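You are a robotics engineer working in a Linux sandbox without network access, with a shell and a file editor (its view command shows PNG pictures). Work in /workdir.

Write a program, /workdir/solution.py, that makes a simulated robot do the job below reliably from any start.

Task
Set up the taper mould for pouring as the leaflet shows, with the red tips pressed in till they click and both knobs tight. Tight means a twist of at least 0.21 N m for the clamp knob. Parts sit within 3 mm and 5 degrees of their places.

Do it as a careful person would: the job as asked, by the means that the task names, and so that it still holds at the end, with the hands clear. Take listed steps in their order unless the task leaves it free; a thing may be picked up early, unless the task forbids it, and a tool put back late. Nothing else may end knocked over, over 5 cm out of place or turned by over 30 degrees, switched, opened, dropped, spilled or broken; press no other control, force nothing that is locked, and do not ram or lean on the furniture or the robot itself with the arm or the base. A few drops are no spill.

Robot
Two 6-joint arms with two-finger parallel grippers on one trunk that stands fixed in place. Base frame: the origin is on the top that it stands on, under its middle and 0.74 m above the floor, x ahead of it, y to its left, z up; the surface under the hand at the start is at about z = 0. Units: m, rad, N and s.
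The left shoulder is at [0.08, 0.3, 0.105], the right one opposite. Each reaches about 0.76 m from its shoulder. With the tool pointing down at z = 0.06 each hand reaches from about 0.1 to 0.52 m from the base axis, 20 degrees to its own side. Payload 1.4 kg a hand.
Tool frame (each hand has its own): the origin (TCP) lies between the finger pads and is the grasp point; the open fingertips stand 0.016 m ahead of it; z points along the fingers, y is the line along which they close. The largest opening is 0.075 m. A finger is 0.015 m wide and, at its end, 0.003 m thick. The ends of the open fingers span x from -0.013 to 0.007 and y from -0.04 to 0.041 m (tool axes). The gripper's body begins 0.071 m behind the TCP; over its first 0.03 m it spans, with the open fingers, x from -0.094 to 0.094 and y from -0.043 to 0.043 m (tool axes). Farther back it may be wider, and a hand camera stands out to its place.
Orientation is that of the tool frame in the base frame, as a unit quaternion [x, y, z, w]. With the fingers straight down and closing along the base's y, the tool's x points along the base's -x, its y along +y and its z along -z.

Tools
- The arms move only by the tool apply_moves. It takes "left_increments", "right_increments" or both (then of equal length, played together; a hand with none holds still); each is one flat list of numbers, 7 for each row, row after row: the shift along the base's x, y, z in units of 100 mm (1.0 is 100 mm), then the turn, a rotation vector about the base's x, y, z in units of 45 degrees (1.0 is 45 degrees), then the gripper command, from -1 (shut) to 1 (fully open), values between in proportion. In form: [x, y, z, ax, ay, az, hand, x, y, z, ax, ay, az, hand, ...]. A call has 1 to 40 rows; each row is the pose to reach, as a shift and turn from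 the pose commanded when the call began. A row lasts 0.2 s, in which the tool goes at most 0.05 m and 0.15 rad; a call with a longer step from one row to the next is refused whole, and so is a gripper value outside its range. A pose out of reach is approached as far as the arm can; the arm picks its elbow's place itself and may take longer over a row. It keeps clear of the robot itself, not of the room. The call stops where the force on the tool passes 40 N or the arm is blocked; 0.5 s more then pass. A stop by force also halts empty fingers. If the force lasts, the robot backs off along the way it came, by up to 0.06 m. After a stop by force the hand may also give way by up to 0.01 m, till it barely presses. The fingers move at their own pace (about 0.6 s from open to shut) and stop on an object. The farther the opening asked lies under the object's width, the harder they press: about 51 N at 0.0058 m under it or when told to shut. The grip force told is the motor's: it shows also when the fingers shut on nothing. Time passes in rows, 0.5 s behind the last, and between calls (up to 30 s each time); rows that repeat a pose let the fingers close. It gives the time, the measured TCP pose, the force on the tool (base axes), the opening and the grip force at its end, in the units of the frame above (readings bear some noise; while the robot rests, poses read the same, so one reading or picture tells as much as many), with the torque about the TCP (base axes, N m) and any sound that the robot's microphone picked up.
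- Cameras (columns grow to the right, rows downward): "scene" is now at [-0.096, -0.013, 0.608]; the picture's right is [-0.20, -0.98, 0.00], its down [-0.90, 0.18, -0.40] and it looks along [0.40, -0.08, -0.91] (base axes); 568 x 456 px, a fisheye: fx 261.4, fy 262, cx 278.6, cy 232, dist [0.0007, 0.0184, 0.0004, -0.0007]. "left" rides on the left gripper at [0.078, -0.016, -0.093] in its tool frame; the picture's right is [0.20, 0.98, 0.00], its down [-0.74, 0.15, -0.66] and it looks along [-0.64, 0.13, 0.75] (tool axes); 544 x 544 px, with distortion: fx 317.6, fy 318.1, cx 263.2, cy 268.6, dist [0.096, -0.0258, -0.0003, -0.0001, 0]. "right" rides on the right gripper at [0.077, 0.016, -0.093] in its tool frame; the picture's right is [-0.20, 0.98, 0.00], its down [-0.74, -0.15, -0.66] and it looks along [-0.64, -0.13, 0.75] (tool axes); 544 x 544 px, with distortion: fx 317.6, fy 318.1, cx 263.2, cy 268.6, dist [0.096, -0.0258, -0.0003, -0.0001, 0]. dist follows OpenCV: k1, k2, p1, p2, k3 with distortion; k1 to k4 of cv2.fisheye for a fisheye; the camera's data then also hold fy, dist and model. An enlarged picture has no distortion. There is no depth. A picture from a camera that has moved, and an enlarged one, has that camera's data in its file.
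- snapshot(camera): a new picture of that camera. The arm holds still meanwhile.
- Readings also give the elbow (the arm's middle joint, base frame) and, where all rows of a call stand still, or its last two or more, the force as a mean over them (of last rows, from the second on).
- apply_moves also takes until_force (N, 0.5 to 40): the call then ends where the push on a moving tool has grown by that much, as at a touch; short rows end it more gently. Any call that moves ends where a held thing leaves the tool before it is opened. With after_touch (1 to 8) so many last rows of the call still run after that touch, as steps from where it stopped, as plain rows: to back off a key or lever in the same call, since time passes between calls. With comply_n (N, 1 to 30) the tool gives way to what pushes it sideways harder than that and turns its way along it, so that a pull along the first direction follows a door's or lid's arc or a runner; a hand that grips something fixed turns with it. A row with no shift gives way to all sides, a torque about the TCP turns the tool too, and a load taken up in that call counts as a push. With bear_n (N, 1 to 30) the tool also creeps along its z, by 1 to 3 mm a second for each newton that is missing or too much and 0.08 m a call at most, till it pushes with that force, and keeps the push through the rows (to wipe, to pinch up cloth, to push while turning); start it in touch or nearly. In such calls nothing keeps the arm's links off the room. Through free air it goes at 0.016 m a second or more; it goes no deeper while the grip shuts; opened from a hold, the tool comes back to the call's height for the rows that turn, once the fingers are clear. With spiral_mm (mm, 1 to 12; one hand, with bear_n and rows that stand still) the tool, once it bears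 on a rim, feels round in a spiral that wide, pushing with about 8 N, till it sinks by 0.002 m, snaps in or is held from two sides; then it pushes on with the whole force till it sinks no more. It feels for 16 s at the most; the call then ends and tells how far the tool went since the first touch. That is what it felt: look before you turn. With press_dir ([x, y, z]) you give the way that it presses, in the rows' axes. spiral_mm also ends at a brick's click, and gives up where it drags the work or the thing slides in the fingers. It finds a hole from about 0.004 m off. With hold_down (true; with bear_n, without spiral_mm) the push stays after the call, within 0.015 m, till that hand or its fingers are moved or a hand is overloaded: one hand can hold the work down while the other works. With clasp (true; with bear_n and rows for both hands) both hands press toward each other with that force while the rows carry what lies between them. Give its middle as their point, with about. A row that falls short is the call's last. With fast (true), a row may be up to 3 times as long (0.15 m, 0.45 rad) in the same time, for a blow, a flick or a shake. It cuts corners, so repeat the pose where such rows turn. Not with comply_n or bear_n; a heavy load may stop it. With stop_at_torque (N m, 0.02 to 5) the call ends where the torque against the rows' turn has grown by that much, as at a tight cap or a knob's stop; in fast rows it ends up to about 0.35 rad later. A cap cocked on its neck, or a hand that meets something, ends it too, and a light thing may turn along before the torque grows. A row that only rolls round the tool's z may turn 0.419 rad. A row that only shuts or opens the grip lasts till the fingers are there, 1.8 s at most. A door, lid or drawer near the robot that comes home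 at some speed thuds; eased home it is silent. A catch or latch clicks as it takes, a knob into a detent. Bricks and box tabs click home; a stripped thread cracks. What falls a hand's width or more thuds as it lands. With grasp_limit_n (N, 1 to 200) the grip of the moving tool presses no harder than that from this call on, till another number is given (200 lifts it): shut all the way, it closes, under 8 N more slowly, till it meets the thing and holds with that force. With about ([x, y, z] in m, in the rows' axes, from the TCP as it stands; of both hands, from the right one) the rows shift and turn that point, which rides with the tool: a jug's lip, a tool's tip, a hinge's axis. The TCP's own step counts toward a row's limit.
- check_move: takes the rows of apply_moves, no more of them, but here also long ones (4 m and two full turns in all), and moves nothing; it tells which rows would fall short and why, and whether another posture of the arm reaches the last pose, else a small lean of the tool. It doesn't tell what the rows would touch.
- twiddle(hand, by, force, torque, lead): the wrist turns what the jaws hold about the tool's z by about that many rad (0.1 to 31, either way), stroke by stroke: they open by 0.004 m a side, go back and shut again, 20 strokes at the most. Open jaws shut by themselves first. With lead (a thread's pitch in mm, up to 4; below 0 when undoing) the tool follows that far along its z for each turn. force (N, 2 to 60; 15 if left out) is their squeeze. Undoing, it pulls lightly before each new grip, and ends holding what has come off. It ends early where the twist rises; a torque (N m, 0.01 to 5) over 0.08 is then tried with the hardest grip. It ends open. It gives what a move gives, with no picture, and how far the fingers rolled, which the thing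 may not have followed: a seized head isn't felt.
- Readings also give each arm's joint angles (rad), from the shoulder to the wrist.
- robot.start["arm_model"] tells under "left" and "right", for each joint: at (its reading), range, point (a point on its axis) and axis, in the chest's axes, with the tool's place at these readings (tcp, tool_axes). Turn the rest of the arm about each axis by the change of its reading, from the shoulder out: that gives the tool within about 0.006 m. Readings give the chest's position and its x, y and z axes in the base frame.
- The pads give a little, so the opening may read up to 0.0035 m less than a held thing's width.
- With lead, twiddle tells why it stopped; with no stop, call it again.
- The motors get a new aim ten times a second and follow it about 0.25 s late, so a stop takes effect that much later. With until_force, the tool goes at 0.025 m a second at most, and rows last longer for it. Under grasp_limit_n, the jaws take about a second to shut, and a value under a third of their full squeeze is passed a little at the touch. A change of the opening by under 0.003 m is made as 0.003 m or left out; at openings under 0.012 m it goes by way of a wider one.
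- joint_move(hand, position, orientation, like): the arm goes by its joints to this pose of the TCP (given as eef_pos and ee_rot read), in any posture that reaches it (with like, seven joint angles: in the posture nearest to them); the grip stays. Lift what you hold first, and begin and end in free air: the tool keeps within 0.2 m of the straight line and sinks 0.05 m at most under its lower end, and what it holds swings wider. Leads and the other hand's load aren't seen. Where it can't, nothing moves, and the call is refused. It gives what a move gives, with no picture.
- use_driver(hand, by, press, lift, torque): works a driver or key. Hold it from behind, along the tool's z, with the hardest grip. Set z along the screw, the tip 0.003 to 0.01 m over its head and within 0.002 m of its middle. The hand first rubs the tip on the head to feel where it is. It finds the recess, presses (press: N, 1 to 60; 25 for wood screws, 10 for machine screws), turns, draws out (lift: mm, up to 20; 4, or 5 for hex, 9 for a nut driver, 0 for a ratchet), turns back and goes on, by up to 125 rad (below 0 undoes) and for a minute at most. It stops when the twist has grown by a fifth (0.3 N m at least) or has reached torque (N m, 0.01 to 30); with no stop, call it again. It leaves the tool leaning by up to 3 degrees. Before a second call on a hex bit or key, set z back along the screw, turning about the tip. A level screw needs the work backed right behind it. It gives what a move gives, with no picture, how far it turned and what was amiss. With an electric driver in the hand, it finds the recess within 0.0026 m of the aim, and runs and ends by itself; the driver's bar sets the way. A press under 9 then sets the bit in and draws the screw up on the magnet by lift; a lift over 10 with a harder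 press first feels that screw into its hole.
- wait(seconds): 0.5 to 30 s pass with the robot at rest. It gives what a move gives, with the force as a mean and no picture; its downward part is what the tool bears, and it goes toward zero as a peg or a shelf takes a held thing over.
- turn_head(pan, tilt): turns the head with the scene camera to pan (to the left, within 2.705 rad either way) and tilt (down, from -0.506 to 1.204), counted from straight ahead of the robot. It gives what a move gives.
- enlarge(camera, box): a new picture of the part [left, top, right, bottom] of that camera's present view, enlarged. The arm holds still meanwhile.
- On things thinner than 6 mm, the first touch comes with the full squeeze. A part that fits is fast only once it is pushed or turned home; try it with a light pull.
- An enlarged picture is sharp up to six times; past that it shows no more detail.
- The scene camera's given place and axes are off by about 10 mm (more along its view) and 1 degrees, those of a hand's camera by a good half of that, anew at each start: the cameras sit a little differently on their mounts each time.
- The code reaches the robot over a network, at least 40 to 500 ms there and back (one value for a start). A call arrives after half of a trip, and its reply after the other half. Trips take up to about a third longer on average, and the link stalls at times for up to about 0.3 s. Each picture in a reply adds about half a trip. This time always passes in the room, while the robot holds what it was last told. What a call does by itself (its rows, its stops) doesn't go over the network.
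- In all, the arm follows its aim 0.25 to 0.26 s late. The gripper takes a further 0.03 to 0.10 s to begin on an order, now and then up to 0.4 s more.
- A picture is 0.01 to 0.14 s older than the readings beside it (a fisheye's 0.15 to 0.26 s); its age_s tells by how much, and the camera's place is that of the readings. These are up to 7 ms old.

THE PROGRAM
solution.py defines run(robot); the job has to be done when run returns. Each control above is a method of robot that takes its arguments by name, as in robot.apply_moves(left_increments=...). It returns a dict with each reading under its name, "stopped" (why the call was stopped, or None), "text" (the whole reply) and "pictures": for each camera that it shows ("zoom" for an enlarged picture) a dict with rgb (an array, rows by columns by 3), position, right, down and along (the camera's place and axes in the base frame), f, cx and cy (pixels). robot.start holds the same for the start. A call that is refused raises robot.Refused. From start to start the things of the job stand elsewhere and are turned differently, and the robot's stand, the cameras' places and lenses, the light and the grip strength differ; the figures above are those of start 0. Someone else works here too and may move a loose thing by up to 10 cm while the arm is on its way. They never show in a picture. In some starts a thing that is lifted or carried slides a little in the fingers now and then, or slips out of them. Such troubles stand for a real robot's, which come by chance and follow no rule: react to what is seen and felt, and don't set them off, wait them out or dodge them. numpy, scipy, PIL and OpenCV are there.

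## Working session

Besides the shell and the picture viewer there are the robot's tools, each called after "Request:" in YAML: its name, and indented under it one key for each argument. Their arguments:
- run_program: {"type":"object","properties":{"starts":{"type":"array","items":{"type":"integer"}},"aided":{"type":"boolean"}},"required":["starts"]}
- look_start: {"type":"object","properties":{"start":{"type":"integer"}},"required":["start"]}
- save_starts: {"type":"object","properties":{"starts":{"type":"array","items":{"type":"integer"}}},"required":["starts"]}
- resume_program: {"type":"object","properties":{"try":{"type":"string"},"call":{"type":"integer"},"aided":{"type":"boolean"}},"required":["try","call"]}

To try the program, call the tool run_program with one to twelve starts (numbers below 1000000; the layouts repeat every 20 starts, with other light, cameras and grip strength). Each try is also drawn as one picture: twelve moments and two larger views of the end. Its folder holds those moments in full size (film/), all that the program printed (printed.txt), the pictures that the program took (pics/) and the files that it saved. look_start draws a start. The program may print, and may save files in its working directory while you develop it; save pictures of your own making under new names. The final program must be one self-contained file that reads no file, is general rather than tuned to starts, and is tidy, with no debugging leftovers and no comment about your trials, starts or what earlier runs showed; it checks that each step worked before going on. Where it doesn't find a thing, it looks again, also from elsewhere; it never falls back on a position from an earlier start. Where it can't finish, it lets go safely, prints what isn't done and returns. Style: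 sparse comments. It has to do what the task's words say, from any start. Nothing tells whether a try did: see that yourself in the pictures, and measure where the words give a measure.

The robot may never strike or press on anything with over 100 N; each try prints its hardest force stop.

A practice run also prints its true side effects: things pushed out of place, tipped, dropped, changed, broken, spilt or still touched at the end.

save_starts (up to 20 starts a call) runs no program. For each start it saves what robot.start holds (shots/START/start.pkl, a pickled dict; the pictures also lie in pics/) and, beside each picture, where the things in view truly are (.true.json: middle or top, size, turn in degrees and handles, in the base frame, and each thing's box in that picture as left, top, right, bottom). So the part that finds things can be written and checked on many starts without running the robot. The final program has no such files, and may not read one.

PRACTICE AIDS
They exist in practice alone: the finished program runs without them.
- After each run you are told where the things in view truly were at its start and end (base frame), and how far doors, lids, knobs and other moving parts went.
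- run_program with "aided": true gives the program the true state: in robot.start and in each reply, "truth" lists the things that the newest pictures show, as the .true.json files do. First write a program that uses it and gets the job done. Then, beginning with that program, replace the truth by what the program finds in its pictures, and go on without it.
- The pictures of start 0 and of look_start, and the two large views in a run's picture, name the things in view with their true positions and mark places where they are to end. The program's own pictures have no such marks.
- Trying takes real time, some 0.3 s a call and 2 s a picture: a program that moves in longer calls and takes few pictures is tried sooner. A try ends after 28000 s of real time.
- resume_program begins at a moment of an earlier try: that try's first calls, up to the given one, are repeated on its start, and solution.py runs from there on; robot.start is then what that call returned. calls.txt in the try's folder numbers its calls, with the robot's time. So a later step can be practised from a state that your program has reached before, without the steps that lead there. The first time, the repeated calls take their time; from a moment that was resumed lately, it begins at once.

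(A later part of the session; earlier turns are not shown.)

```bash
cd /workdir && sed -n '/==== PLAN trough/,$p' runs/032_start34/notes.txt | grep -v "see#" | sed -E 's/\[([0-9]+) ([0-9]+)s\]/\1 \2/; s/ +/ /g' | cut -c1-190 | head -90
```

```text
426 766 ==== PLAN trough left cost 1.9 lean 30 0.0
426 766 travel left tries 0 cost 10 rows 9 hit 0.0
428 770 trough [484.5 225.2 14. ] yaw 90.8 tilt 0.0 sd [0.7 0.5 0.1] true [491. 226. 14.] -89.0 0
430 774 again [-2.62 -0.35 -0.38]
432 777 at grip [-1.53 -0.2 -0.23]
433 779 shut 51.9 41.7
435 781 in hand [-0.24 -0.27 1.48] [ 0.23 -0.02 -0.01] gap 51.9 true [0.49, 0.225, 0.025] [0.01, 0.039] 1
435 781 travel left tries 0 cost 10 rows 8 hit 0.0
440 787 hover [ 1.3 1.2 20.8] [ 0. -0.5 -0.1] F [2.2, -1.2, -2.0] Mz 0.0 gap 51.9 true [0.316, 0.048, 0.151] [0.136, 0.166] 0
441 791 land [ 2.4 0.9 12.6] [ 0.2 -0.2 0.2] F [0.9, -1.9, -0.1] Mz 0.02 gap 51.9 true [0.317, 0.05, 0.143] [0.129, 0.157] 0
443 796 land [-0.8 0.7 9.3] [ 0.1 -0.2 -0.1] F [1.8, -0.6, -2.0] Mz 0.03 gap 51.9 true [0.317, 0.047, 0.14] [0.125, 0.154] 0
444 798 lower 0 [ 0.1 0.3 -0.1] [ 0.2 -0.4 0.1] F [2.5, -0.6, -2.3] Mz 0.02 gap 51.9 true [0.317, 0.047, 0.13] [0.116, 0.145] 0
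445 799 lower 0 [-1. 0. -0.7] [ 0.1 -0.2 -0.1] F [0.6, -0.3, 2.5] Mz 0.05 gap 51.9 true [0.318, 0.047, 0.13] [0.116, 0.144] 0
449 801 down [-0.7 -0.4 -0.4] [-0.2 -0. -0.1] F [1.2, 0.0, -3.0] Mz 0.01 gap 51.9 true [0.318, 0.047, 0.13] [0.116, 0.144] 0
452 807 released [-0.6 -0.5 -0.8] [ 0. -0.1 -0.1] F [-0.6, -1.0, -1.7] Mz 0.04 gap 59.9 true [0.318, 0.047, 0.13] [0.116, 0.144] 0
452 807 SEATED trough 
452 807 ==== PLAN knob left cost 1.2 lean 30 -0.148
452 807 travel left tries 0 cost 11 rows 9 hit 0.0
454 811 knob [121.7 41.6 12.5] yaw 15.2 tilt 0.0 sd [0.4 0.3 0.1]
456 814 again [1.16 1.02 1.38]
458 817 at grip [0.61 0.41 0.6 ]
459 820 shut 31.5 42.0
461 822 in hand [ 3.49 -0.01 2.29] [0.05 0.51 0.12] gap 31.5
461 822 travel left tries 0 cost 11 rows 10 hit 0.0
466 828 hover [ 0. -0.7 14.5] [-0.1 0.1 -0. ] F [1.1, -0.9, 0.9] Mz 0.05 gap 31.5 
467 833 land [ 0.1 -2.1 3. ] [-1. -0.5 -0.2] F [2.0, 0.4, 2.9] Mz -0.02 gap 31.5 
469 838 land [-0.2 -0.3 3. ] [-1.1 -0.5 -0.2] F [-0.7, -0.5, 1.3] Mz 0.04 gap 31.5 
470 839 lower 0 [-0.1 -0.4 2.5] [-1.1 -0.4 -0.2] F [-1.1, -0.4, 5.8] Mz 0.01 gap 31.5 
471 841 lower 4 [-0.2 -0.3 2.5] [-0.9 -0.3 -0.1] F [-1.3, 1.1, 6.7] Mz -0.03 gap 31.5 
473 850 felt [-0.5 0.6 1. ] [ 0.2 -0. -0.5] F [2.4, -0.2, 3.3] Mz -0.05 gap 31.5 
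474 852 lower 0 [-0.5 0.4 1.1] [-0.5 -0.2 -0.4] F [0.5, -3.3, 2.5] Mz 0.02 gap 31.5 
478 853 down [-0.3 0.2 1.2] [ 0.4 0.1 -0.4] F [0.0, -0.9, -2.1] Mz -0.01 gap 31.5 
478 853 strokes -74.48451336700703 88.8084582452776 90.0
479 858 stroke 0 [0. 0. 6.3] [0. 0. 0.] F [-0.6, -1.0, 2.9] Mz 0.05 gap 31.5 
486 873 stroke 1 [ 0. -0.1 7.1] [ 0.1 -0.1 -0.4] F [-3.0, -0.5, -0.6] Mz 0.07 gap 31.5 
491 886 stroke 2 [ 0. -0.1 6.8] [ 0.1 -0.1 -0.4] F [-3.7, -1.8, -0.3] Mz 0.04 gap 31.5 
496 901 stroke 3 [ 0. -0.1 6.6] [ 0.1 -0.1 -0.4] F [-1.8, -1.8, -0.6] Mz 0.05 gap 31.7 
501 913 stroke 4 [ 0. -0.1 6.3] [ 0.1 -0.1 -0.4] F [-1.5, -0.9, -0.1] Mz 0.06 gap 31.5 
507 924 stroke 5 [ 0. -0. 6.] [ 0.1 -0.1 0.3] F [-4.7, -1.9, 1.2] Mz 0.06 gap 31.5 
511 935 stroke 6 [ 0. -0. 5.8] [ 0.1 -0.1 0.3] F [-3.0, -3.1, 0.0] Mz 0.04 gap 31.5 
515 946 stroke 7 [ 0. -0. 5.5] [ 0.1 -0.1 0.3] F [-3.1, -1.8, 0.0] Mz 0.04 gap 31.5 
519 957 stroke 8 [ 0. -0. 5.3] [ 0.1 -0.1 0.3] F [-1.8, -1.5, 0.7] Mz 0.08 gap 31.7 
525 969 stroke 9 [0. 0. 4.9] [ 0.1 -0.1 -1.2] F [-3.3, 0.0, 0.0] Mz 0.09 gap 31.7 
529 979 stroke 10 [0. 0. 4.7] [ 0.1 -0.1 -1.2] F [-1.8, -1.4, -0.2] Mz 0.04 gap 31.7 
533 990 stroke 11 [0. 0. 4.4] [ 0.1 -0.1 -1.2] F [-1.2, 0.2, 0.5] Mz 0.05 gap 31.7 
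537 1001 stroke 12 [0. 0. 4.2] [ 0.1 -0.1 -1.2] F [-3.0, -1.4, 0.0] Mz 0.07 gap 31.7 
543 1014 stroke 13 [0. 0. 3.9] [ 0.1 -0.1 -2.6] F [-0.3, -2.2, -0.8] Mz 0.08 gap 31.7 
547 1025 stroke 14 [0. 0. 3.6] [ 0.1 -0.1 -2.6] F [-3.7, -0.1, 0.3] Mz 0.06 gap 31.7 
551 1036 stroke 15 [0. 0. 3.4] [ 0.1 -0.1 -2.6] F [-2.9, -1.1, -0.6] Mz 0.05 gap 31.7 
555 1047 stroke 16 [0. 0. 3.1] [ 0.1 -0.1 -2.6] F [-2.3, -1.0, -0.1] Mz 0.07 gap 31.7 
562 1062 stroke 17 [0. 0.1 2.8] [ 0.1 -0.1 -4.2] F [-3.4, -1.4, -0.5] Mz -0.03 gap 31.7 
567 1076 stroke 18 [0. 0.1 2.5] [ 0.1 -0.1 -4.2] F [-2.7, -2.6, 0.4] Mz 0.04 gap 31.7 
572 1093 stroke 19 [0. 0.1 2.3] [ 0.1 -0.1 -4.2] F [-3.6, -1.9, 0.5] Mz 0.04 gap 31.9 
577 1109 stroke 20 [0. 0.1 2. ] [ 0.1 -0.1 -4.2] F [-2.9, 0.3, -0.6] Mz 0.0 gap 31.9 
583 1125 stroke 21 [0.1 0.1 1.6] [ 0.1 -0.1 -4.3] F [-4.7, -3.2, -0.2] Mz 0.07 gap 31.9 
587 1141 stroke 22 [0.1 0.1 1.4] [ 0.1 -0.1 -4.3] F [-3.6, 0.6, -0.6] Mz 0.02 gap 31.9 
591 1155 stroke 23 [0.1 0.1 1.1] [ 0.1 -0.1 -4.3] F [-2.7, -2.4, 1.0] Mz 0.04 gap 31.9 
595 1171 stroke 24 [0.1 0.1 0.9] [ 0.1 -0.1 -4.3] F [-3.2, -2.5, 1.3] Mz 0.05 gap 31.9 
601 1188 stroke 25 [0.1 0.1 0.5] [ 0.1 0. -6.4] F [-2.4, -1.2, 0.1] Mz 0.07 gap 31.9 
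605 1202 stroke 26 [0.1 0.1 0.2] [ 0.1 0. -6.4] F [-2.9, -1.9, 0.0] Mz 0.08 gap 31.9 
609 1219 stroke 27 [ 0.1 0.1 -0. ] [ 0.1 0. -6.4] F [-3.1, -1.4, -0.3] Mz 0.06 gap 31.9 
613 1235 stroke 28 [ 0.1 0.1 -0. ] [ 0.1 0. -6.4] F [-3.6, -1.6, -0.1] Mz 0.06 gap 31.9 
619 1251 stroke 29 [ 0.1 0.1 -0.1] [ 0.1 0.1 -7.7] F [-4.4, 0.4, 0.5] Mz 0.08 gap 31.9 
623 1266 stroke 30 [ 0.1 0.1 -0.1] [ 0.1 0.1 -7.7] F [-3.7, -0.4, -0.9] Mz 0.09 gap 31.9 
627 1280 stroke 31 [ 0.1 0.1 -0.1] [ 0.1 0.1 -7.7] F [-2.7, -2.1, -0.1] Mz 0.06 gap 31.4 
631 1297 stroke 32 [ 0.1 0.1 -0.1] [ 0.1 0.1 -7.7] F [-2.2, -1.1, -0.6] Mz 0.07 gap 31.4 
638 1316 stroke 33 [ 0.1 0.1 -0.3] [ 0.1 0.1 -8.1] F [-2.8, -1.3, 0.6] Mz 0.06 gap 31.4 
643 1332 stroke 34 [ 0.1 0.1 -0.3] [ 0.1 0.1 -8.1] F [-3.0, -2.0, 0.9] Mz 0.08 gap 31.4 
648 1350 STOPPED left ['stopped in row 23 (left hand): the torque grew by the amount asked; the commanded pose is now the measured one']
648 1350 stroke 35 [ 0.1 0.1 -0.3] [ 0.1 0.1 -8.1] F [-0.7, -0.5, 1.1] Mz -0.02 gap 31.4 ['stopped in row 23 (left hand): the torque grew by the amount asked; the commanded pose is now the m
649 1351 tighten -42.3 -40.5 [ 0.1 0.1 -0.3] [ 0.1 0.1 -8.1] F [1.9, -2.6, -0.3] Mz 0.36 gap 31.4 
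650 1353 tighten -43.1 -40.6 [ 0.1 0.1 -0.3] [ 0.1 0.1 -8.1] F [-1.3, -2.0, 0.9] Mz 0.45 gap 31.4 
656 1361 released [ 0.3 0. -3.3] [ 0.3 0.2 -5.1] F [1.0, -0.8, -1.6] Mz 0.02 gap 39.3 
656 1361 SEATED knob 
656 1361 ==== PLAN knob right cost 1.3 lean 30 0.148
656 1361 travel left tries 0 cost 12 rows 12 hit 0.0
657 1366 travel right tries 0 cost 16 rows 16 hit 0.0
659 1371 knob [ 214.7 -169.8 12.5] yaw 15.9 tilt 0.0 sd [0.6 0.3 0.1]
661 1374 again [-0.3 1.49 -0.27]
663 1377 at grip [0.4 1.22 0.4 ]
664 1380 shut 31.9 41.9
666 1381 in hand [2.19 0.12 0.2 ] [ 0.2 -0.51 0.42] gap 31.9
666 1381 travel right tries 0 cost 9 rows 8 hit 0.0
671 1387 hover [-12.2 -6.5 12.4] [ 0.1 0. -3.6] F [1.9, -0.6, 1.2] Mz 0.04 gap 31.9 
672 1392 land [-0.9 1.1 7.5] [ 1.4 -0.7 -0. ] F [-1.5, -0.5, 4.5] Mz -0.08 gap 31.9 
674 1397 land [3. 3.4 8.1] [ 1.5 -0.9 0.1] F [0.7, 0.5, 5.7] Mz -0.02 gap 31.9 
676 1402 land [ 0.1 -2.2 8.5] [ 1.1 -1. -0. ] F [0.9, 1.1, 5.9] Mz -0.03 gap 31.9 
677 1403 lower 0 [ 0.7 -1.2 8.6] [ 1.3 -1.2 -0. ] F [-0.4, 0.3, 4.9] Mz -0.01 gap 31.9 
679 1413 felt [-2.9 -4.6 8.1] [0.1 0.1 0. ] F [1.3, 0.3, 4.0] Mz 0.05 gap 31.9 
680 1414 lower 0 [ 0.8 -0.6 7.8] [ 1.1 -0.9 -0.2] F [-0.2, -0.9, 5.3] Mz 0.04 gap 31.9 
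```

View /workdir/runs/032_start34/film.png

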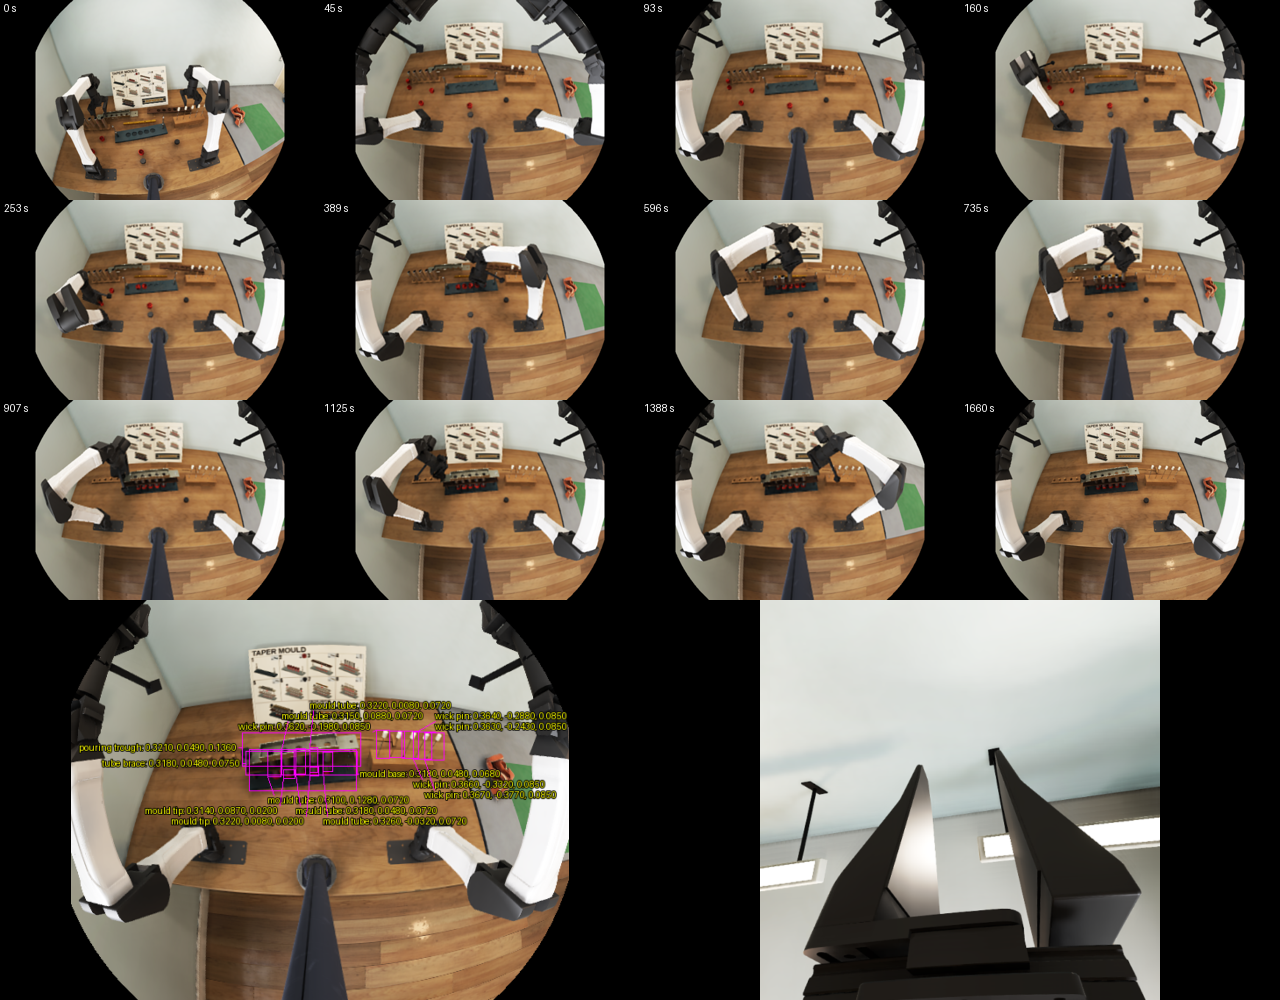

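```bash
cd /workdir && wc -l src/* && cat src/7_job.py
```

```text
  217 src/1_geo.py
  223 src/2_parts.py
  260 src/3_vision.py
  177 src/4_arm.py
  272 src/5_room.py
  205 src/6_find.py
  538 src/7_job.py
 1892 total


# ---------------------------------------------------------------- choosing grips

LEANS = np.array([-20, -10, 0, 10, 20, 30, 38, 46, 54, 63, 75]) * DEG
BACK, HOVER = 0.035, 0.009
ROOMY, SNUG = 0.016, 0.008
LOBE = KNOB.period
DEAR = 8


def grips(kind):
    """Tool poses in a part's frame, each with what speaks against it."""
    found = []
    for hold, lean in itertools.product(kind.holds, LEANS):
        T = aim(hold, math.pi / 8 if kind is KNOB else 0, lean)
        found.append((shifted(T, -T[:3, :3] @ PAD), lean ** 2 + 8 * kind.weight * abs(hold[0]) + 60 * abs(kind.holds[0][2] - hold[2])))
    return found


def rate_grips(room, arm, body, T, tools, lift, opening, pitch, press=0):
    """For each tool pose in the part's frame, its best turn about the part's axis: the cost, the angle and the postures."""
    best, options, postures = [(math.inf, 0.0, [])] * len(tools), [], []
    for (k, G), turn in itertools.product(enumerate(tools), np.arange(0, 6.28, pitch)):
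        tool = T @ flat(0, 0, 0, turn) @ G
        poses = [shifted(tool, lift * UP), tool, backed(tool, BACK)]
        strokes = [turned(tool, a * LOBE * UP, T[:3, 3]) for a in (-0.6, 0.6, -1.1, 1.1) if body.kind is KNOB and T[2, 3] > 0.1]
        qs = list(itertools.takewhile(lambda q: q is not None, (arm.ik(P, 0.04) for P in poses + strokes[:2])))
        if len(qs) == len(poses + strokes[:2]):
            options.append((k, turn, any(arm.ik(P, 0.04) is None for P in strokes[2:])))
            postures.append(qs)
    if not options:
        return best
    Q = np.array(postures)
    d = room.clearance(arm, Q.reshape(-1, 6), opening, body).reshape(*Q.shape[:2], -1).min(1)
    margin = np.minimum(Q - arm.low, arm.high - Q).min(1)
    margin[:, 2] = np.minimum(margin[:, 2], (Q[..., 2].min(1) - CRANK) / 2.5)
    near, give = (1 - ramp(d, 0, 0.016)) ** 2, arm.leverage(Q[:, 1:2]) * press / STIFFNESS
    cost = 2 * near.max(1) + 0.3 * near.sum(1) + 3000 * np.maximum(-d.min(1), 0)
    cost += 2 * ((1 - ramp(margin, 0.04, 0.5)) ** 2).sum(1) + 0.5 * (Q[:, 1, 4] - math.pi / 2) ** 2 + 0.1 * Q[:, 1, 5] ** 2
    cost += (length(give[:, 0, 3:]) / (10 * DEG)) ** 2.5
    Q = np.concatenate([Q, Q[:, 1:2] - give], 1)
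    cost += 6 * room.risk(arm, Q.reshape(-1, 6)).reshape(Q.shape[:2]).max(1)
    for (k, turn, cramped), c, qs in zip(options, np.where(d.min(1) > -2.5 * MM, cost, math.inf), Q):
        if c + 2 * cramped < best[k][0]:
            best[k] = c + 2 * cramped, turn, qs
    return best


def rate_picks(room, arm, body, tools):
    return rate_grips(room, arm, body, body.world(), tools, body.kind.draw, body.kind.width + ROOMY, body.kind.period or 15 * DEG)


def rate_places(room, arm, body, goal, tools, ledge, press):
    pitch = math.pi if body.kind.long else 10 * DEG
    return rate_grips(room, arm, body, goal, tools, ledge + HOVER + 5 * MM, body.kind.width + SNUG, pitch, press)


def plan(room, body, goal, ledge, press):
    """The cost, the arm and the grip that suit best both where the part is and where it goes."""
    tools, costs = zip(*grips(body.kind))
    for _ in range(12):
        choices = []
        for arm in room.arms:
            picks, places = rate_picks(room, arm, body, tools), rate_places(room, arm, body, goal, tools, ledge, press)
            whims = room.rng.exponential(0.7 * min(body.failures, 3), len(tools))
            choices += [(cost + pick[0] + 1.5 * place[0] + whim, arm, flat(0, 0, 0, pick[1]) @ G, [*pick[2], *place[2]])
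                        for G, cost, pick, place, whim in zip(tools, costs, picks, places, whims)]
        cost, arm, G, postures = min(choices, key=lambda choice: choice[0])
        if cost == math.inf or room.allows(arm, np.array(postures)):
            return cost, arm, G
    return math.inf, arm, G


# ---------------------------------------------------------------- putting a part in

CREEP = doubt(0.8, 0.3, 0.8, 0.3, 0.8, 0.3)
SLIDE = doubt(5, 1, 5, 1, 6, 1)
THREAD, SINK, TIGHT = 6.3 * MM, MM / (2 * math.pi), 0.4


class Way:
    """The straight way of the held part down to a seat on its guide, or on the table."""

    def __init__(self, arm, guide, seat, ledge, press):
        self.arm, self.body, self.guide, self.seat, self.ledge, self.press = arm, arm.held, guide, seat, ledge, press
        yaw, period = yaw_of(inv(self.goal()) @ self.body.world()), self.body.kind.period
        self.seat, self.drift = seat @ flat(0, 0, 0, yaw - wrap(yaw, period) if period else yaw), np.zeros(3)

    def goal(self):
        return self.guide.world() @ self.seat if self.guide else self.seat

    def tool(self, height, x=0.0, y=0.0, yaw=0.0):
        x, y, yaw = (x, y, yaw) - self.drift
        return self.goal() @ flat(x, y, height, yaw) @ inv(self.body.T)

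    def miss(self):
        return inv(self.goal()) @ self.body.world()

    def height(self):
        return self.miss()[2, 3]

    def entered(self):
        depth = self.ledge - self.height()
        return depth > 2.5 * MM and length(at(self.miss(), depth * UP)[:2]) < 4 * MM

    def home(self, slack=2 * MM):
        return self.height() < slack and length(at(self.miss(), self.ledge * UP)[:2]) < 4 * MM

    def report(self, what):  # dev
        m, arm = unstep(self.miss()), self.arm  # dev
        note(what, (m[:3] / MM).round(1), (m[3:] / DEG).round(1), "F", arm.reply[arm.hand + "_ft_force"], "Mz", arm.twist(), "gap %.1f" % (arm.gap / MM), sounds(arm.reply), *true_of(self.body))  # dev

    def hover(self):
        top = self.ledge + HOVER
        lifted = shifted(self.arm.world(), max(top - self.height(), 0) * UP)
        self.arm.line(lifted, self.tool(top + 4 * MM), self.tool(top), pace=0.003, thrust=0)

    def land(self):
        """Comes down lightly on the mouth of the hole, again with a corrected aim if it strays on the way."""
        for again in (True, True, False):
            self.arm.line(self.tool(self.ledge - (2 if self.body.kind is TIP else 4) * MM), pace=0.002, thrust=0)
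            self.report("  land")  # dev
            stray = np.r_[self.miss()[:2, 3], yaw_of(self.miss()) * self.body.kind.long]
            if self.entered() or not again or length(stray * [1, 1, 0.15]) < 0.6 * MM:
                return
            self.drift += 0.8 * np.clip(stray, -0.003, 0.003 * np.array([1, 1, 3]))
            self.hover()

    def lower(self):
        """Goes down, pressing as hard as the part resists, till it is home or stuck."""
        arm, force, stride, stalls = self.arm, 0.0, 8 * MM, 0
        for _ in range(30):
            before = self.height()
            goal = min(max(before - stride, -3 * MM), before - 3 * MM)
            ran = arm.line(self.tool(goal), pace=0.003, thrust=force)
            self.report("  lower %.0f" % force)  # dev
            gained = before - self.height()
            stalls += self.height() < 1.5 * MM and gained < MM
            force = max(force + max(0.7 * (self.height() - goal) / MM, 2.5 if gained < MM else -4), 0)
            stride = np.clip(1.5 * gained, 4 * MM, 0.016)
            if not ran or force > self.press or stalls > (self.body.kind is TUBE) or self.height() < -7 * MM or not arm.holds():
                break
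        arm.relax()

    def click(self):
        """Grips harder and presses till the part snaps in. Tells whether that was heard."""
        arm = self.arm
        arm.grip(30)
        for share in (0.4, 0.62, 0.82, 1.0):
            ran = arm.line(self.tool(0), thrust=share * self.press)
            self.report("  press %.0f" % (share * self.press))  # dev
            clicked = arm.heard("snap", "click")
            if clicked or not ran:
                break
        arm.relax()
        arm.grip(self.body.kind.squeeze)
        return clicked

    def feel(self):
        """Feels round for the hole under a light push."""
        height, turns = self.height() - 2 * MM, np.linspace(0, 6 * math.pi, 34)
        self.arm.line(*[self.tool(height, r * math.cos(a), r * math.sin(a), self.body.kind.long * 5 * r * math.sin(1.6 * a))
                        for a, r in zip(turns, np.linspace(0.5, 2.5, 34) * MM)], self.tool(height), thrust=2.5)
        self.report("felt")  # dev


class Thread:
    """Screws a knob down its post, stroke by stroke, with the hand leaning as it holds it."""

    def __init__(self, room, way):
        self.room, self.way, self.arm, self.G = room, way, way.arm, inv(way.body.T)
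        way.body.put(way.seat @ flat(0, 0, min(way.height(), 0)), spread(0.2, 3, 1, 0.3), way.guide)
        way.seat, self.arm.held = shifted(way.seat, -THREAD * UP), None

    def tool(self, yaw):
        return self.way.goal() @ flat(0, 0, max(self.way.height(), 0), yaw) @ self.G

    def yaw(self):
        return yaw_of(inv(self.way.goal()) @ self.arm.world() @ inv(self.G))

    def leeway(self, side):
        """How far the hand can swing round the post to one side."""
        for yaw in side * np.arange(0, 1.6, 0.05):
            q = self.arm.ik(self.tool(yaw + 0.1 * side), 0.02)
            if q is None or self.room.clearance(self.arm, q[None], KNOB.width + ROOMY, self.way.body).min() < -3 * MM:
                break
        return yaw

    def turn(self, start, end, pace, thrust=0, **options):
        yaws = np.linspace(start, end, 2 + int(abs(end - start) / pace))[1:]
        return self.arm.follow([self.arm.reach(self.tool(yaw)) for yaw in yaws], thrust, **options)

    def tighten(self, end):
        """Goes on in small steps till the twist is there or the stroke ends."""
        yaw = self.yaw()
        while yaw > end - 0.03:
            yaw -= (0.6 + 4 * np.clip(TIGHT - self.arm.twist(), 0, TIGHT)) * DEG
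            self.arm.follow([self.arm.reach(self.tool(yaw))] * 2, 0)
            self.way.report("  tighten %.1f %.1f" % (yaw / DEG, self.yaw() / DEG))  # dev
            if self.arm.twist() >= TIGHT:
                return True
        return False

    def screw(self):
        room, arm, knob = self.room, self.arm, self.way.body
        low, high = self.leeway(-1), self.leeway(1)
        stroke = min(high - low, 2 * LOBE if high - low > 1.7 * LOBE else LOBE)
        end = np.clip(-stroke / 2, low, high - stroke)
        note("strokes", low / DEG, high / DEG, stroke / DEG)  # dev
        for count in range(int(70 / max(stroke, 0.5))):
            pace = 0.135 if self.way.height() > 2.5 * MM else 0.07
            free = self.turn(end + stroke if count else 0, end, pace, 2.5 * (count % 16 < 4), stop_at_torque=0.2)
            self.way.report("stroke %d" % count)  # dev
            tight = not free and self.tighten(end)
            if arm.thrust or not free:
                arm.relax()
            arm.open_to(KNOB.width + 0.012)
            if tight:
                return self.turn(self.yaw(), 0, 0.135)
            knob.T = shifted(knob.T, -SINK * stroke * UP * (self.way.height() > 0))
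            knob.loosen(spread(0.03, 2, 0.15, 0.05))
            self.turn(end, end + stroke, 0.135)
            if count % 4 == 0:
                room.check(arm.camera, self.way.guide)
                room.check(arm.camera, knob, spread(1, 12, 3, 2))
            arm.grip(30)
            if arm.gap < KNOB.width - 5 * MM:
                knob.known = False
                raise Trouble("the knob has come off its post")
        raise Trouble("the knob doesn't get tight")


# ---------------------------------------------------------------- the job

class Job:
    def __init__(self, robot):
        self.robot, self.room = robot, Room(robot)
        self.finder, self.origin, self.part = Finder(self.room), None, None

    def begin(self):
        for arm in self.room.arms:
            arm.follow(np.linspace(arm.posture(), PARK, 19)[1:])
        self.room.turn_head(0.0, 1.1)
        self.finder.search((BASE, BLOCK, RACK) + ORDER)
        state(self.room)  # dev
        for arm in self.room.arms:
            if self.room.base.known and not arm.calibrated:
                self.attempt(self.room.calibrate, arm)

    def busy(self):
        return next((arm for arm in self.room.arms if arm.held), None)

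    def pick(self, arm, body, G, draw):
        room, kind = self.room, body.kind
        room.park(room.other(arm))
        if not arm.calibrated:
            room.calibrate(arm)
        arm.opening = min(kind.width + ROOMY, WIDEST)
        room.travel(arm, arm.reach(backed(body.world() @ G, BACK)))
        view = room.look(arm.camera, [kin.corners() for kin in room.family(body.parent or body)])
        if body.parent and room.check(arm.camera, body.parent, NUDGED, view) is False and not room.check(room.scene, body.parent):
            raise Trouble(f"the {body.parent.kind.name} is not where it was")
        if not room.check(arm.camera, body, spread(4, 2, 2, 1), view):
            body.known = False
            raise Trouble(f"the {kind.name} is not where it was")
        state(room, [body])  # dev
        tool = body.world() @ G
        arm.line(backed(tool, BACK * 0.7), tool, pace=0.006)
        room.check(arm.camera, body)
        if apart(body.world() @ G, arm.world())[0] > 1.5 * MM:
            note("again", unstep(inv(body.world() @ G) @ arm.world())[:3] / MM)  # dev
            tool = body.world() @ G
            arm.line(backed(tool, 0.012), tool, pace=0.004)
            room.check(arm.camera, body)
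        note("at grip", unstep(inv(body.world() @ G) @ arm.world())[:3] / MM)  # dev
        arm.grip(kind.squeeze)
        note("shut", arm.gap / MM, arm.reply[arm.hand + "_grip_force"])  # dev
        if not kind.width - 7 * MM < arm.gap < kind.width + 4 * MM:
            raise Trouble(f"the {kind.name} is not gripped")
        self.origin = body.parent, body.T, inv(G)
        body.attach(arm)
        arm.held = body
        self.centre(arm)
        arm.line(shifted(arm.world(), draw * UP), pace=0.005, thrust=0)
        room.check(arm.camera, body, arm.play(SLIDE))
        note("in hand", unstep(inv(G) @ inv(body.T))[:3] / MM, unstep(inv(G) @ inv(body.T))[3:] / DEG, "gap %.1f" % (arm.gap / MM), *true_of(body))  # dev

    def centre(self, arm):
        """Takes in that the jaws have centred and squared what they hold."""
        body = arm.held

        def residual(T):
            hold = at(inv(T), PAD) * [body.kind.long, 0, 1]
            return np.array([at(T, hold)[1], T[1, 2], T[1, 0] * body.kind.long])

        body.loosen(adjoint(pose(at(inv(body.T), PAD))) @ spread(2.7, 1 + 2 * body.kind.long, 0.7, 1))
        body.constrain(residual, [0.4 * MM, 0.5 * DEG, 0.5 * DEG])

    def sight(self, way):
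        """Looks at the held part and its place, with the hand's camera and from above. Tells whether both are seen."""
        room, arm, body, guide = self.room, way.arm, way.body, way.guide
        if not arm.holds():
            raise Trouble(f"the {body.kind.name} has slipped out")
        spots = [body.corners(), at(way.goal(), np.array([body.kind.low, body.kind.high]) * 1.5)]
        place_seen = part_seen = False
        for camera, wide in ((arm.camera, True), (arm.camera, False), (room.scene, True)):
            view = room.look(camera, np.vstack(spots + [guide.corners()] * wide))
            if wide:
                place_seen |= bool(room.check(camera, room.base, spread(2, 1, 0.1, 0.1), view))
            if guide is not room.base or not wide:
                room.check(camera, guide, None, view)
            part_seen |= bool(room.check(camera, body, arm.play(SLIDE), view))
        return place_seen and part_seen

    def carry(self, arm, guide, seat, ledge, press):
        """Brings the held part over a seat, turned as suits the arm."""
        room, body = self.room, arm.held
        if not arm.holds():
            raise Trouble(f"the {body.kind.name} has slipped out")
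        way = Way(arm, guide, seat, ledge, press)
        cost, turn, _ = rate_places(room, arm, body, way.goal(), [inv(body.T)], ledge, press)[0]
        if cost == math.inf:
            return None
        way.seat = way.seat @ flat(0, 0, 0, turn)
        room.travel(arm, arm.reach(way.tool(ledge + HOVER + 5 * MM)))
        return way

    def insert(self, way):
        """Gets the held part as far in as it will go. Tells whether it clicked."""
        clicked = False
        for _ in range(4):
            if not way.entered():
                way.hover()
            if not self.sight(way) and not way.entered():
                raise Trouble(f"the {way.body.kind.name} or its place is not seen")
            way.report("hover")  # dev
            if not way.entered():
                way.land()
            if way.body.kind is TIP:
                clicked = way.click()
            else:
                way.lower()
                if way.height() > 2.5 * MM and way.arm.holds():
                    way.feel()
                    way.lower()
            way.body.loosen(way.arm.play(CREEP))
            self.sight(way)
            way.report("down")  # dev
            if clicked or way.home():
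                return clicked
        if not way.entered():
            way.hover()
            self.put_down(way.arm)
            raise Trouble(f"the {way.body.kind.name} doesn't go in")
        return False

    def release(self, way):
        arm, body = way.arm, way.body
        body.attach(way.guide)
        arm.held = None
        arm.open_to(body.kind.width + SNUG)
        arm.back_off(BACK)

    def place(self, arm, guide, seat):
        room, body, kind = self.room, arm.held, arm.held.kind
        way = Way(arm, guide, seat, kind.ledge, kind.press)
        if not way.entered():
            way = self.carry(arm, guide, seat, kind.ledge, kind.press)
        if way is None:
            self.put_down(arm)
            raise Trouble(f"the {kind.name} can't be put in as it is held")
        clicked = self.insert(way)
        if kind is KNOB:
            Thread(room, way).screw()
        self.release(way)
        body.loosen(spread(1, 1, 2))
        seen = any(room.check(camera, body, spread(2, 2, 6)) for camera in (arm.camera, room.scene))
        way.report("released")  # dev
        if not (clicked or way.home(3.5 * MM if kind is KNOB else 2.5 * MM)):
            raise Trouble(f"the {kind.name} is not right down")
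        note("SEATED", kind.name, "" if seen else "UNSEEN")  # dev
        body.put(way.seat @ flat(0, 0, 0, yaw_of(way.miss()) * (kind is KNOB)), spread(kind.play, 0.1, 0.3, 0.1), guide)
        body.seated = True

    def put_down(self, arm, spots=None):
        """Sets the held part back where it came from, or on the bare table; if need be, askew as it sits in the fingers."""
        body = arm.held
        places = [(None, T) for T in spots or self.room.free_spots(body)[:30] if body.kind is not PIN]
        for held, (holder, T) in itertools.product((body.T, self.origin[2]), places if spots else [self.origin[:2]] + places):
            body.T = held
            way = self.carry(arm, holder, T, body.kind.draw - 8 * MM if holder else 0, 4)
            if way:
                way.hover()
                way.lower()
                self.release(way)
                body.put(way.seat, spread(1.5, 1.5, 0.1, 0.1), holder)
                return
        raise Trouble(f"there is no place for the {body.kind.name}")

    def prospect(self, body, goals):
        """What it would cost to bring a part to a goal with the mould at its full height."""
        room, shadow = self.room, self.room.parts[SHADOW][0]
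        if ORDER.index(body.kind) > ORDER.index(TUBE):
            shadow.put(room.base.T, spread(0, 0))
        cost = min(plan(room, body, goal, body.kind.ledge, body.kind.press)[0] for goal in goals)
        shadow.known = False
        return cost

    def relay(self, body, goals, limit=math.inf):
        """Moves a part to a spot from which a hand can bring it to a goal at less than that cost. Tells whether it did."""
        room, was, options, spots = self.room, (body.T, body.parent), [], self.room.free_spots(body)
        for spot in [spots[k] for k in room.rng.permutation(len(spots))[:80] if body.kind is not PIN]:
            body.T, body.parent = spot, None
            onward = self.prospect(body, goals)
            body.T, body.parent = was
            if onward < limit:
                cost, arm, G = plan(room, body, spot, 0, 0)
                options += [(cost + onward, arm, G, spot)] * int(cost < math.inf)
            if len(options) == 8:
                break
        if options:
            cost, arm, G, spot = min(options, key=lambda option: option[0])
            note("==== RELAY", body.kind.name, arm.hand, cost, spot[:2, 3], yaw_of(spot) / DEG)  # dev
            self.pick(arm, body, G, body.kind.draw)
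            self.put_down(arm, [spot])
        return bool(options)

    def make_room(self):
        """Moves aside what the growing mould would put out of reach."""
        room = self.room
        for body in room.parts[TROUGH] + room.parts[KNOB] + room.parts[BRIDGE]:
            under = room.base.world() @ pose(TROUGH.seats[0] * (body.kind is BRIDGE))
            goals = [under @ pose(seat) for seat in body.kind.seats]
            if body.known and self.prospect(body, goals) > 20 and room.base.kind.shape.distance(at(inv(room.base.T), body.corners())).min() < 0.08:
                self.relay(body, goals)

    def pairs(self, kind):
        """Waiting parts and free seats, those on the left first; a part that is half in keeps its seat."""
        room = self.room
        guide, parts = room.parts[kind.guide][0], room.parts[kind]
        waiting = sorted((b for b in parts if b.found() and not b.seated), key=lambda b: (b.parent is not guide, b.failures, -b.middle()[1]))
        seats = sorted(map(pose, kind.seats), key=lambda seat: -(guide.world() @ seat)[1, 3])
        users = [[b for b in parts if b.found() and b.parent is guide and length(b.T[:2, 3] - seat[:2, 3]) < 0.015] for seat in seats]
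        return [(body, seat) for body in waiting for seat, user in zip(seats, users)
                if body in user or not user and body.parent is not guide]

    def fit(self, kind):
        """Brings one part of a kind into place."""
        room = self.room
        self.finder.search([BASE, kind] + [holder for holder in HOLDERS if HOLDERS[holder][0] is kind])
        guide, pairs = room.parts[kind.guide][0], self.pairs(kind)
        if not pairs or not guide.found():
            raise Trouble(f"no {kind.name if guide.found() else guide.kind.name} is found")
        arm = self.busy()
        if arm:
            return self.place(arm, guide, next(seat for body, seat in pairs if body is arm.held))
        choices, limit = [], DEAR if kind is TIP else 1e3
        for body, seat in pairs:
            if not choices or best[0] > (limit if body is pairs[0][0] else 1e3):
                choices.append((*plan(room, body, guide.world() @ seat, kind.ledge, kind.press), body, seat))
                best = min(choices, key=lambda choice: choice[0])
        cost, arm, G, body, seat = best
        note("==== PLAN", kind.name, arm.hand, "cost %.1f lean %.0f" % (cost, 180 - tilt_of(G) / DEG), seat[0, 3])  # dev
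        self.part, waiting = body, body.parent is not guide
        if cost > limit and waiting and self.relay(body, [guide.world() @ seat], cost - 3):
            return
        if cost == math.inf:
            raise Trouble(f"the {kind.name} is out of reach")
        self.pick(arm, body, G, kind.draw * waiting)
        self.place(arm, guide, seat)

    def withdraw(self):
        """Takes both arms out of the way; only a part that is held stays in the hand."""
        for arm in self.room.arms:
            if arm.held and not arm.holds():
                note("LOST", arm.held.kind.name, arm.held.middle(), [(t["centre"], t["tilt"]) for t in DEV["rec"].truth if t["name"] == NAMES[arm.held.kind.name]])  # dev
                arm.held.put(self.origin[1], spread(3, 3, 0.3, 0.5), self.origin[0])
                arm.held.known, arm.held = False, None
            if not arm.held and arm.opening == 0:
                arm.relax()
                arm.open_to(arm.gap + 0.012)
                arm.back_off(BACK)
        for arm in sorted(self.room.arms, key=lambda arm: arm.world()[2, 3]):
            self.room.park(arm)

    def attempt(self, action, *args):
        """Does a step; where it fails, clears the view and takes stock."""
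        try:
            action(*args)
        except (Trouble, self.robot.Refused) as trouble:
            print("Looking again:", trouble)
            note("!!!! TROUBLE", trouble)  # dev
            if self.part:
                self.part.failures += 1
            self.withdraw()
            self.finder.review()
            halt(trouble)  # dev

    def assemble(self):
        for kind in ORDER:
            parts = self.room.parts[kind]
            if kind is BRACE and not parts[0].seated:
                self.attempt(self.make_room)
            for _ in range(2 * kind.count + 6):
                if not all(body.seated for body in parts):
                    checkpoint(self, kind)  # dev
                    self.attempt(self.fit, kind)
            if not all(body.seated for body in parts):
                raise Trouble(f"a {kind.name} could not be fitted")

    def finish(self):
        if self.busy() and self.busy().holds():
            self.put_down(self.busy())
        self.withdraw()
        self.room.check(self.room.scene, self.room.base)  # dev
        state(self.room)  # dev

    def report(self):
        left = [(sum(not body.seated for body in self.room.parts[kind]), kind.name) for kind in ORDER]
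        left = ", ".join(f"{count} x {name}" for count, name in left if count)
        print(f"Not done: {left} still to be fitted." if left else "The mould is set up.")


def run(robot):
    robot = Rec(robot)  # dev
    if resume(robot):  # dev
        return  # dev
    job = Job(robot)
    if "main" in OPT:  # dev
        return globals()[OPT["main"]](job)  # dev
    for stage in (job.begin, job.assemble, job.finish):
        try:
            stage()
        except (Trouble, robot.Refused) as trouble:
            print("Stopped:", trouble)
            note("!!!! STOPPED", trouble)  # dev
    job.report()
```

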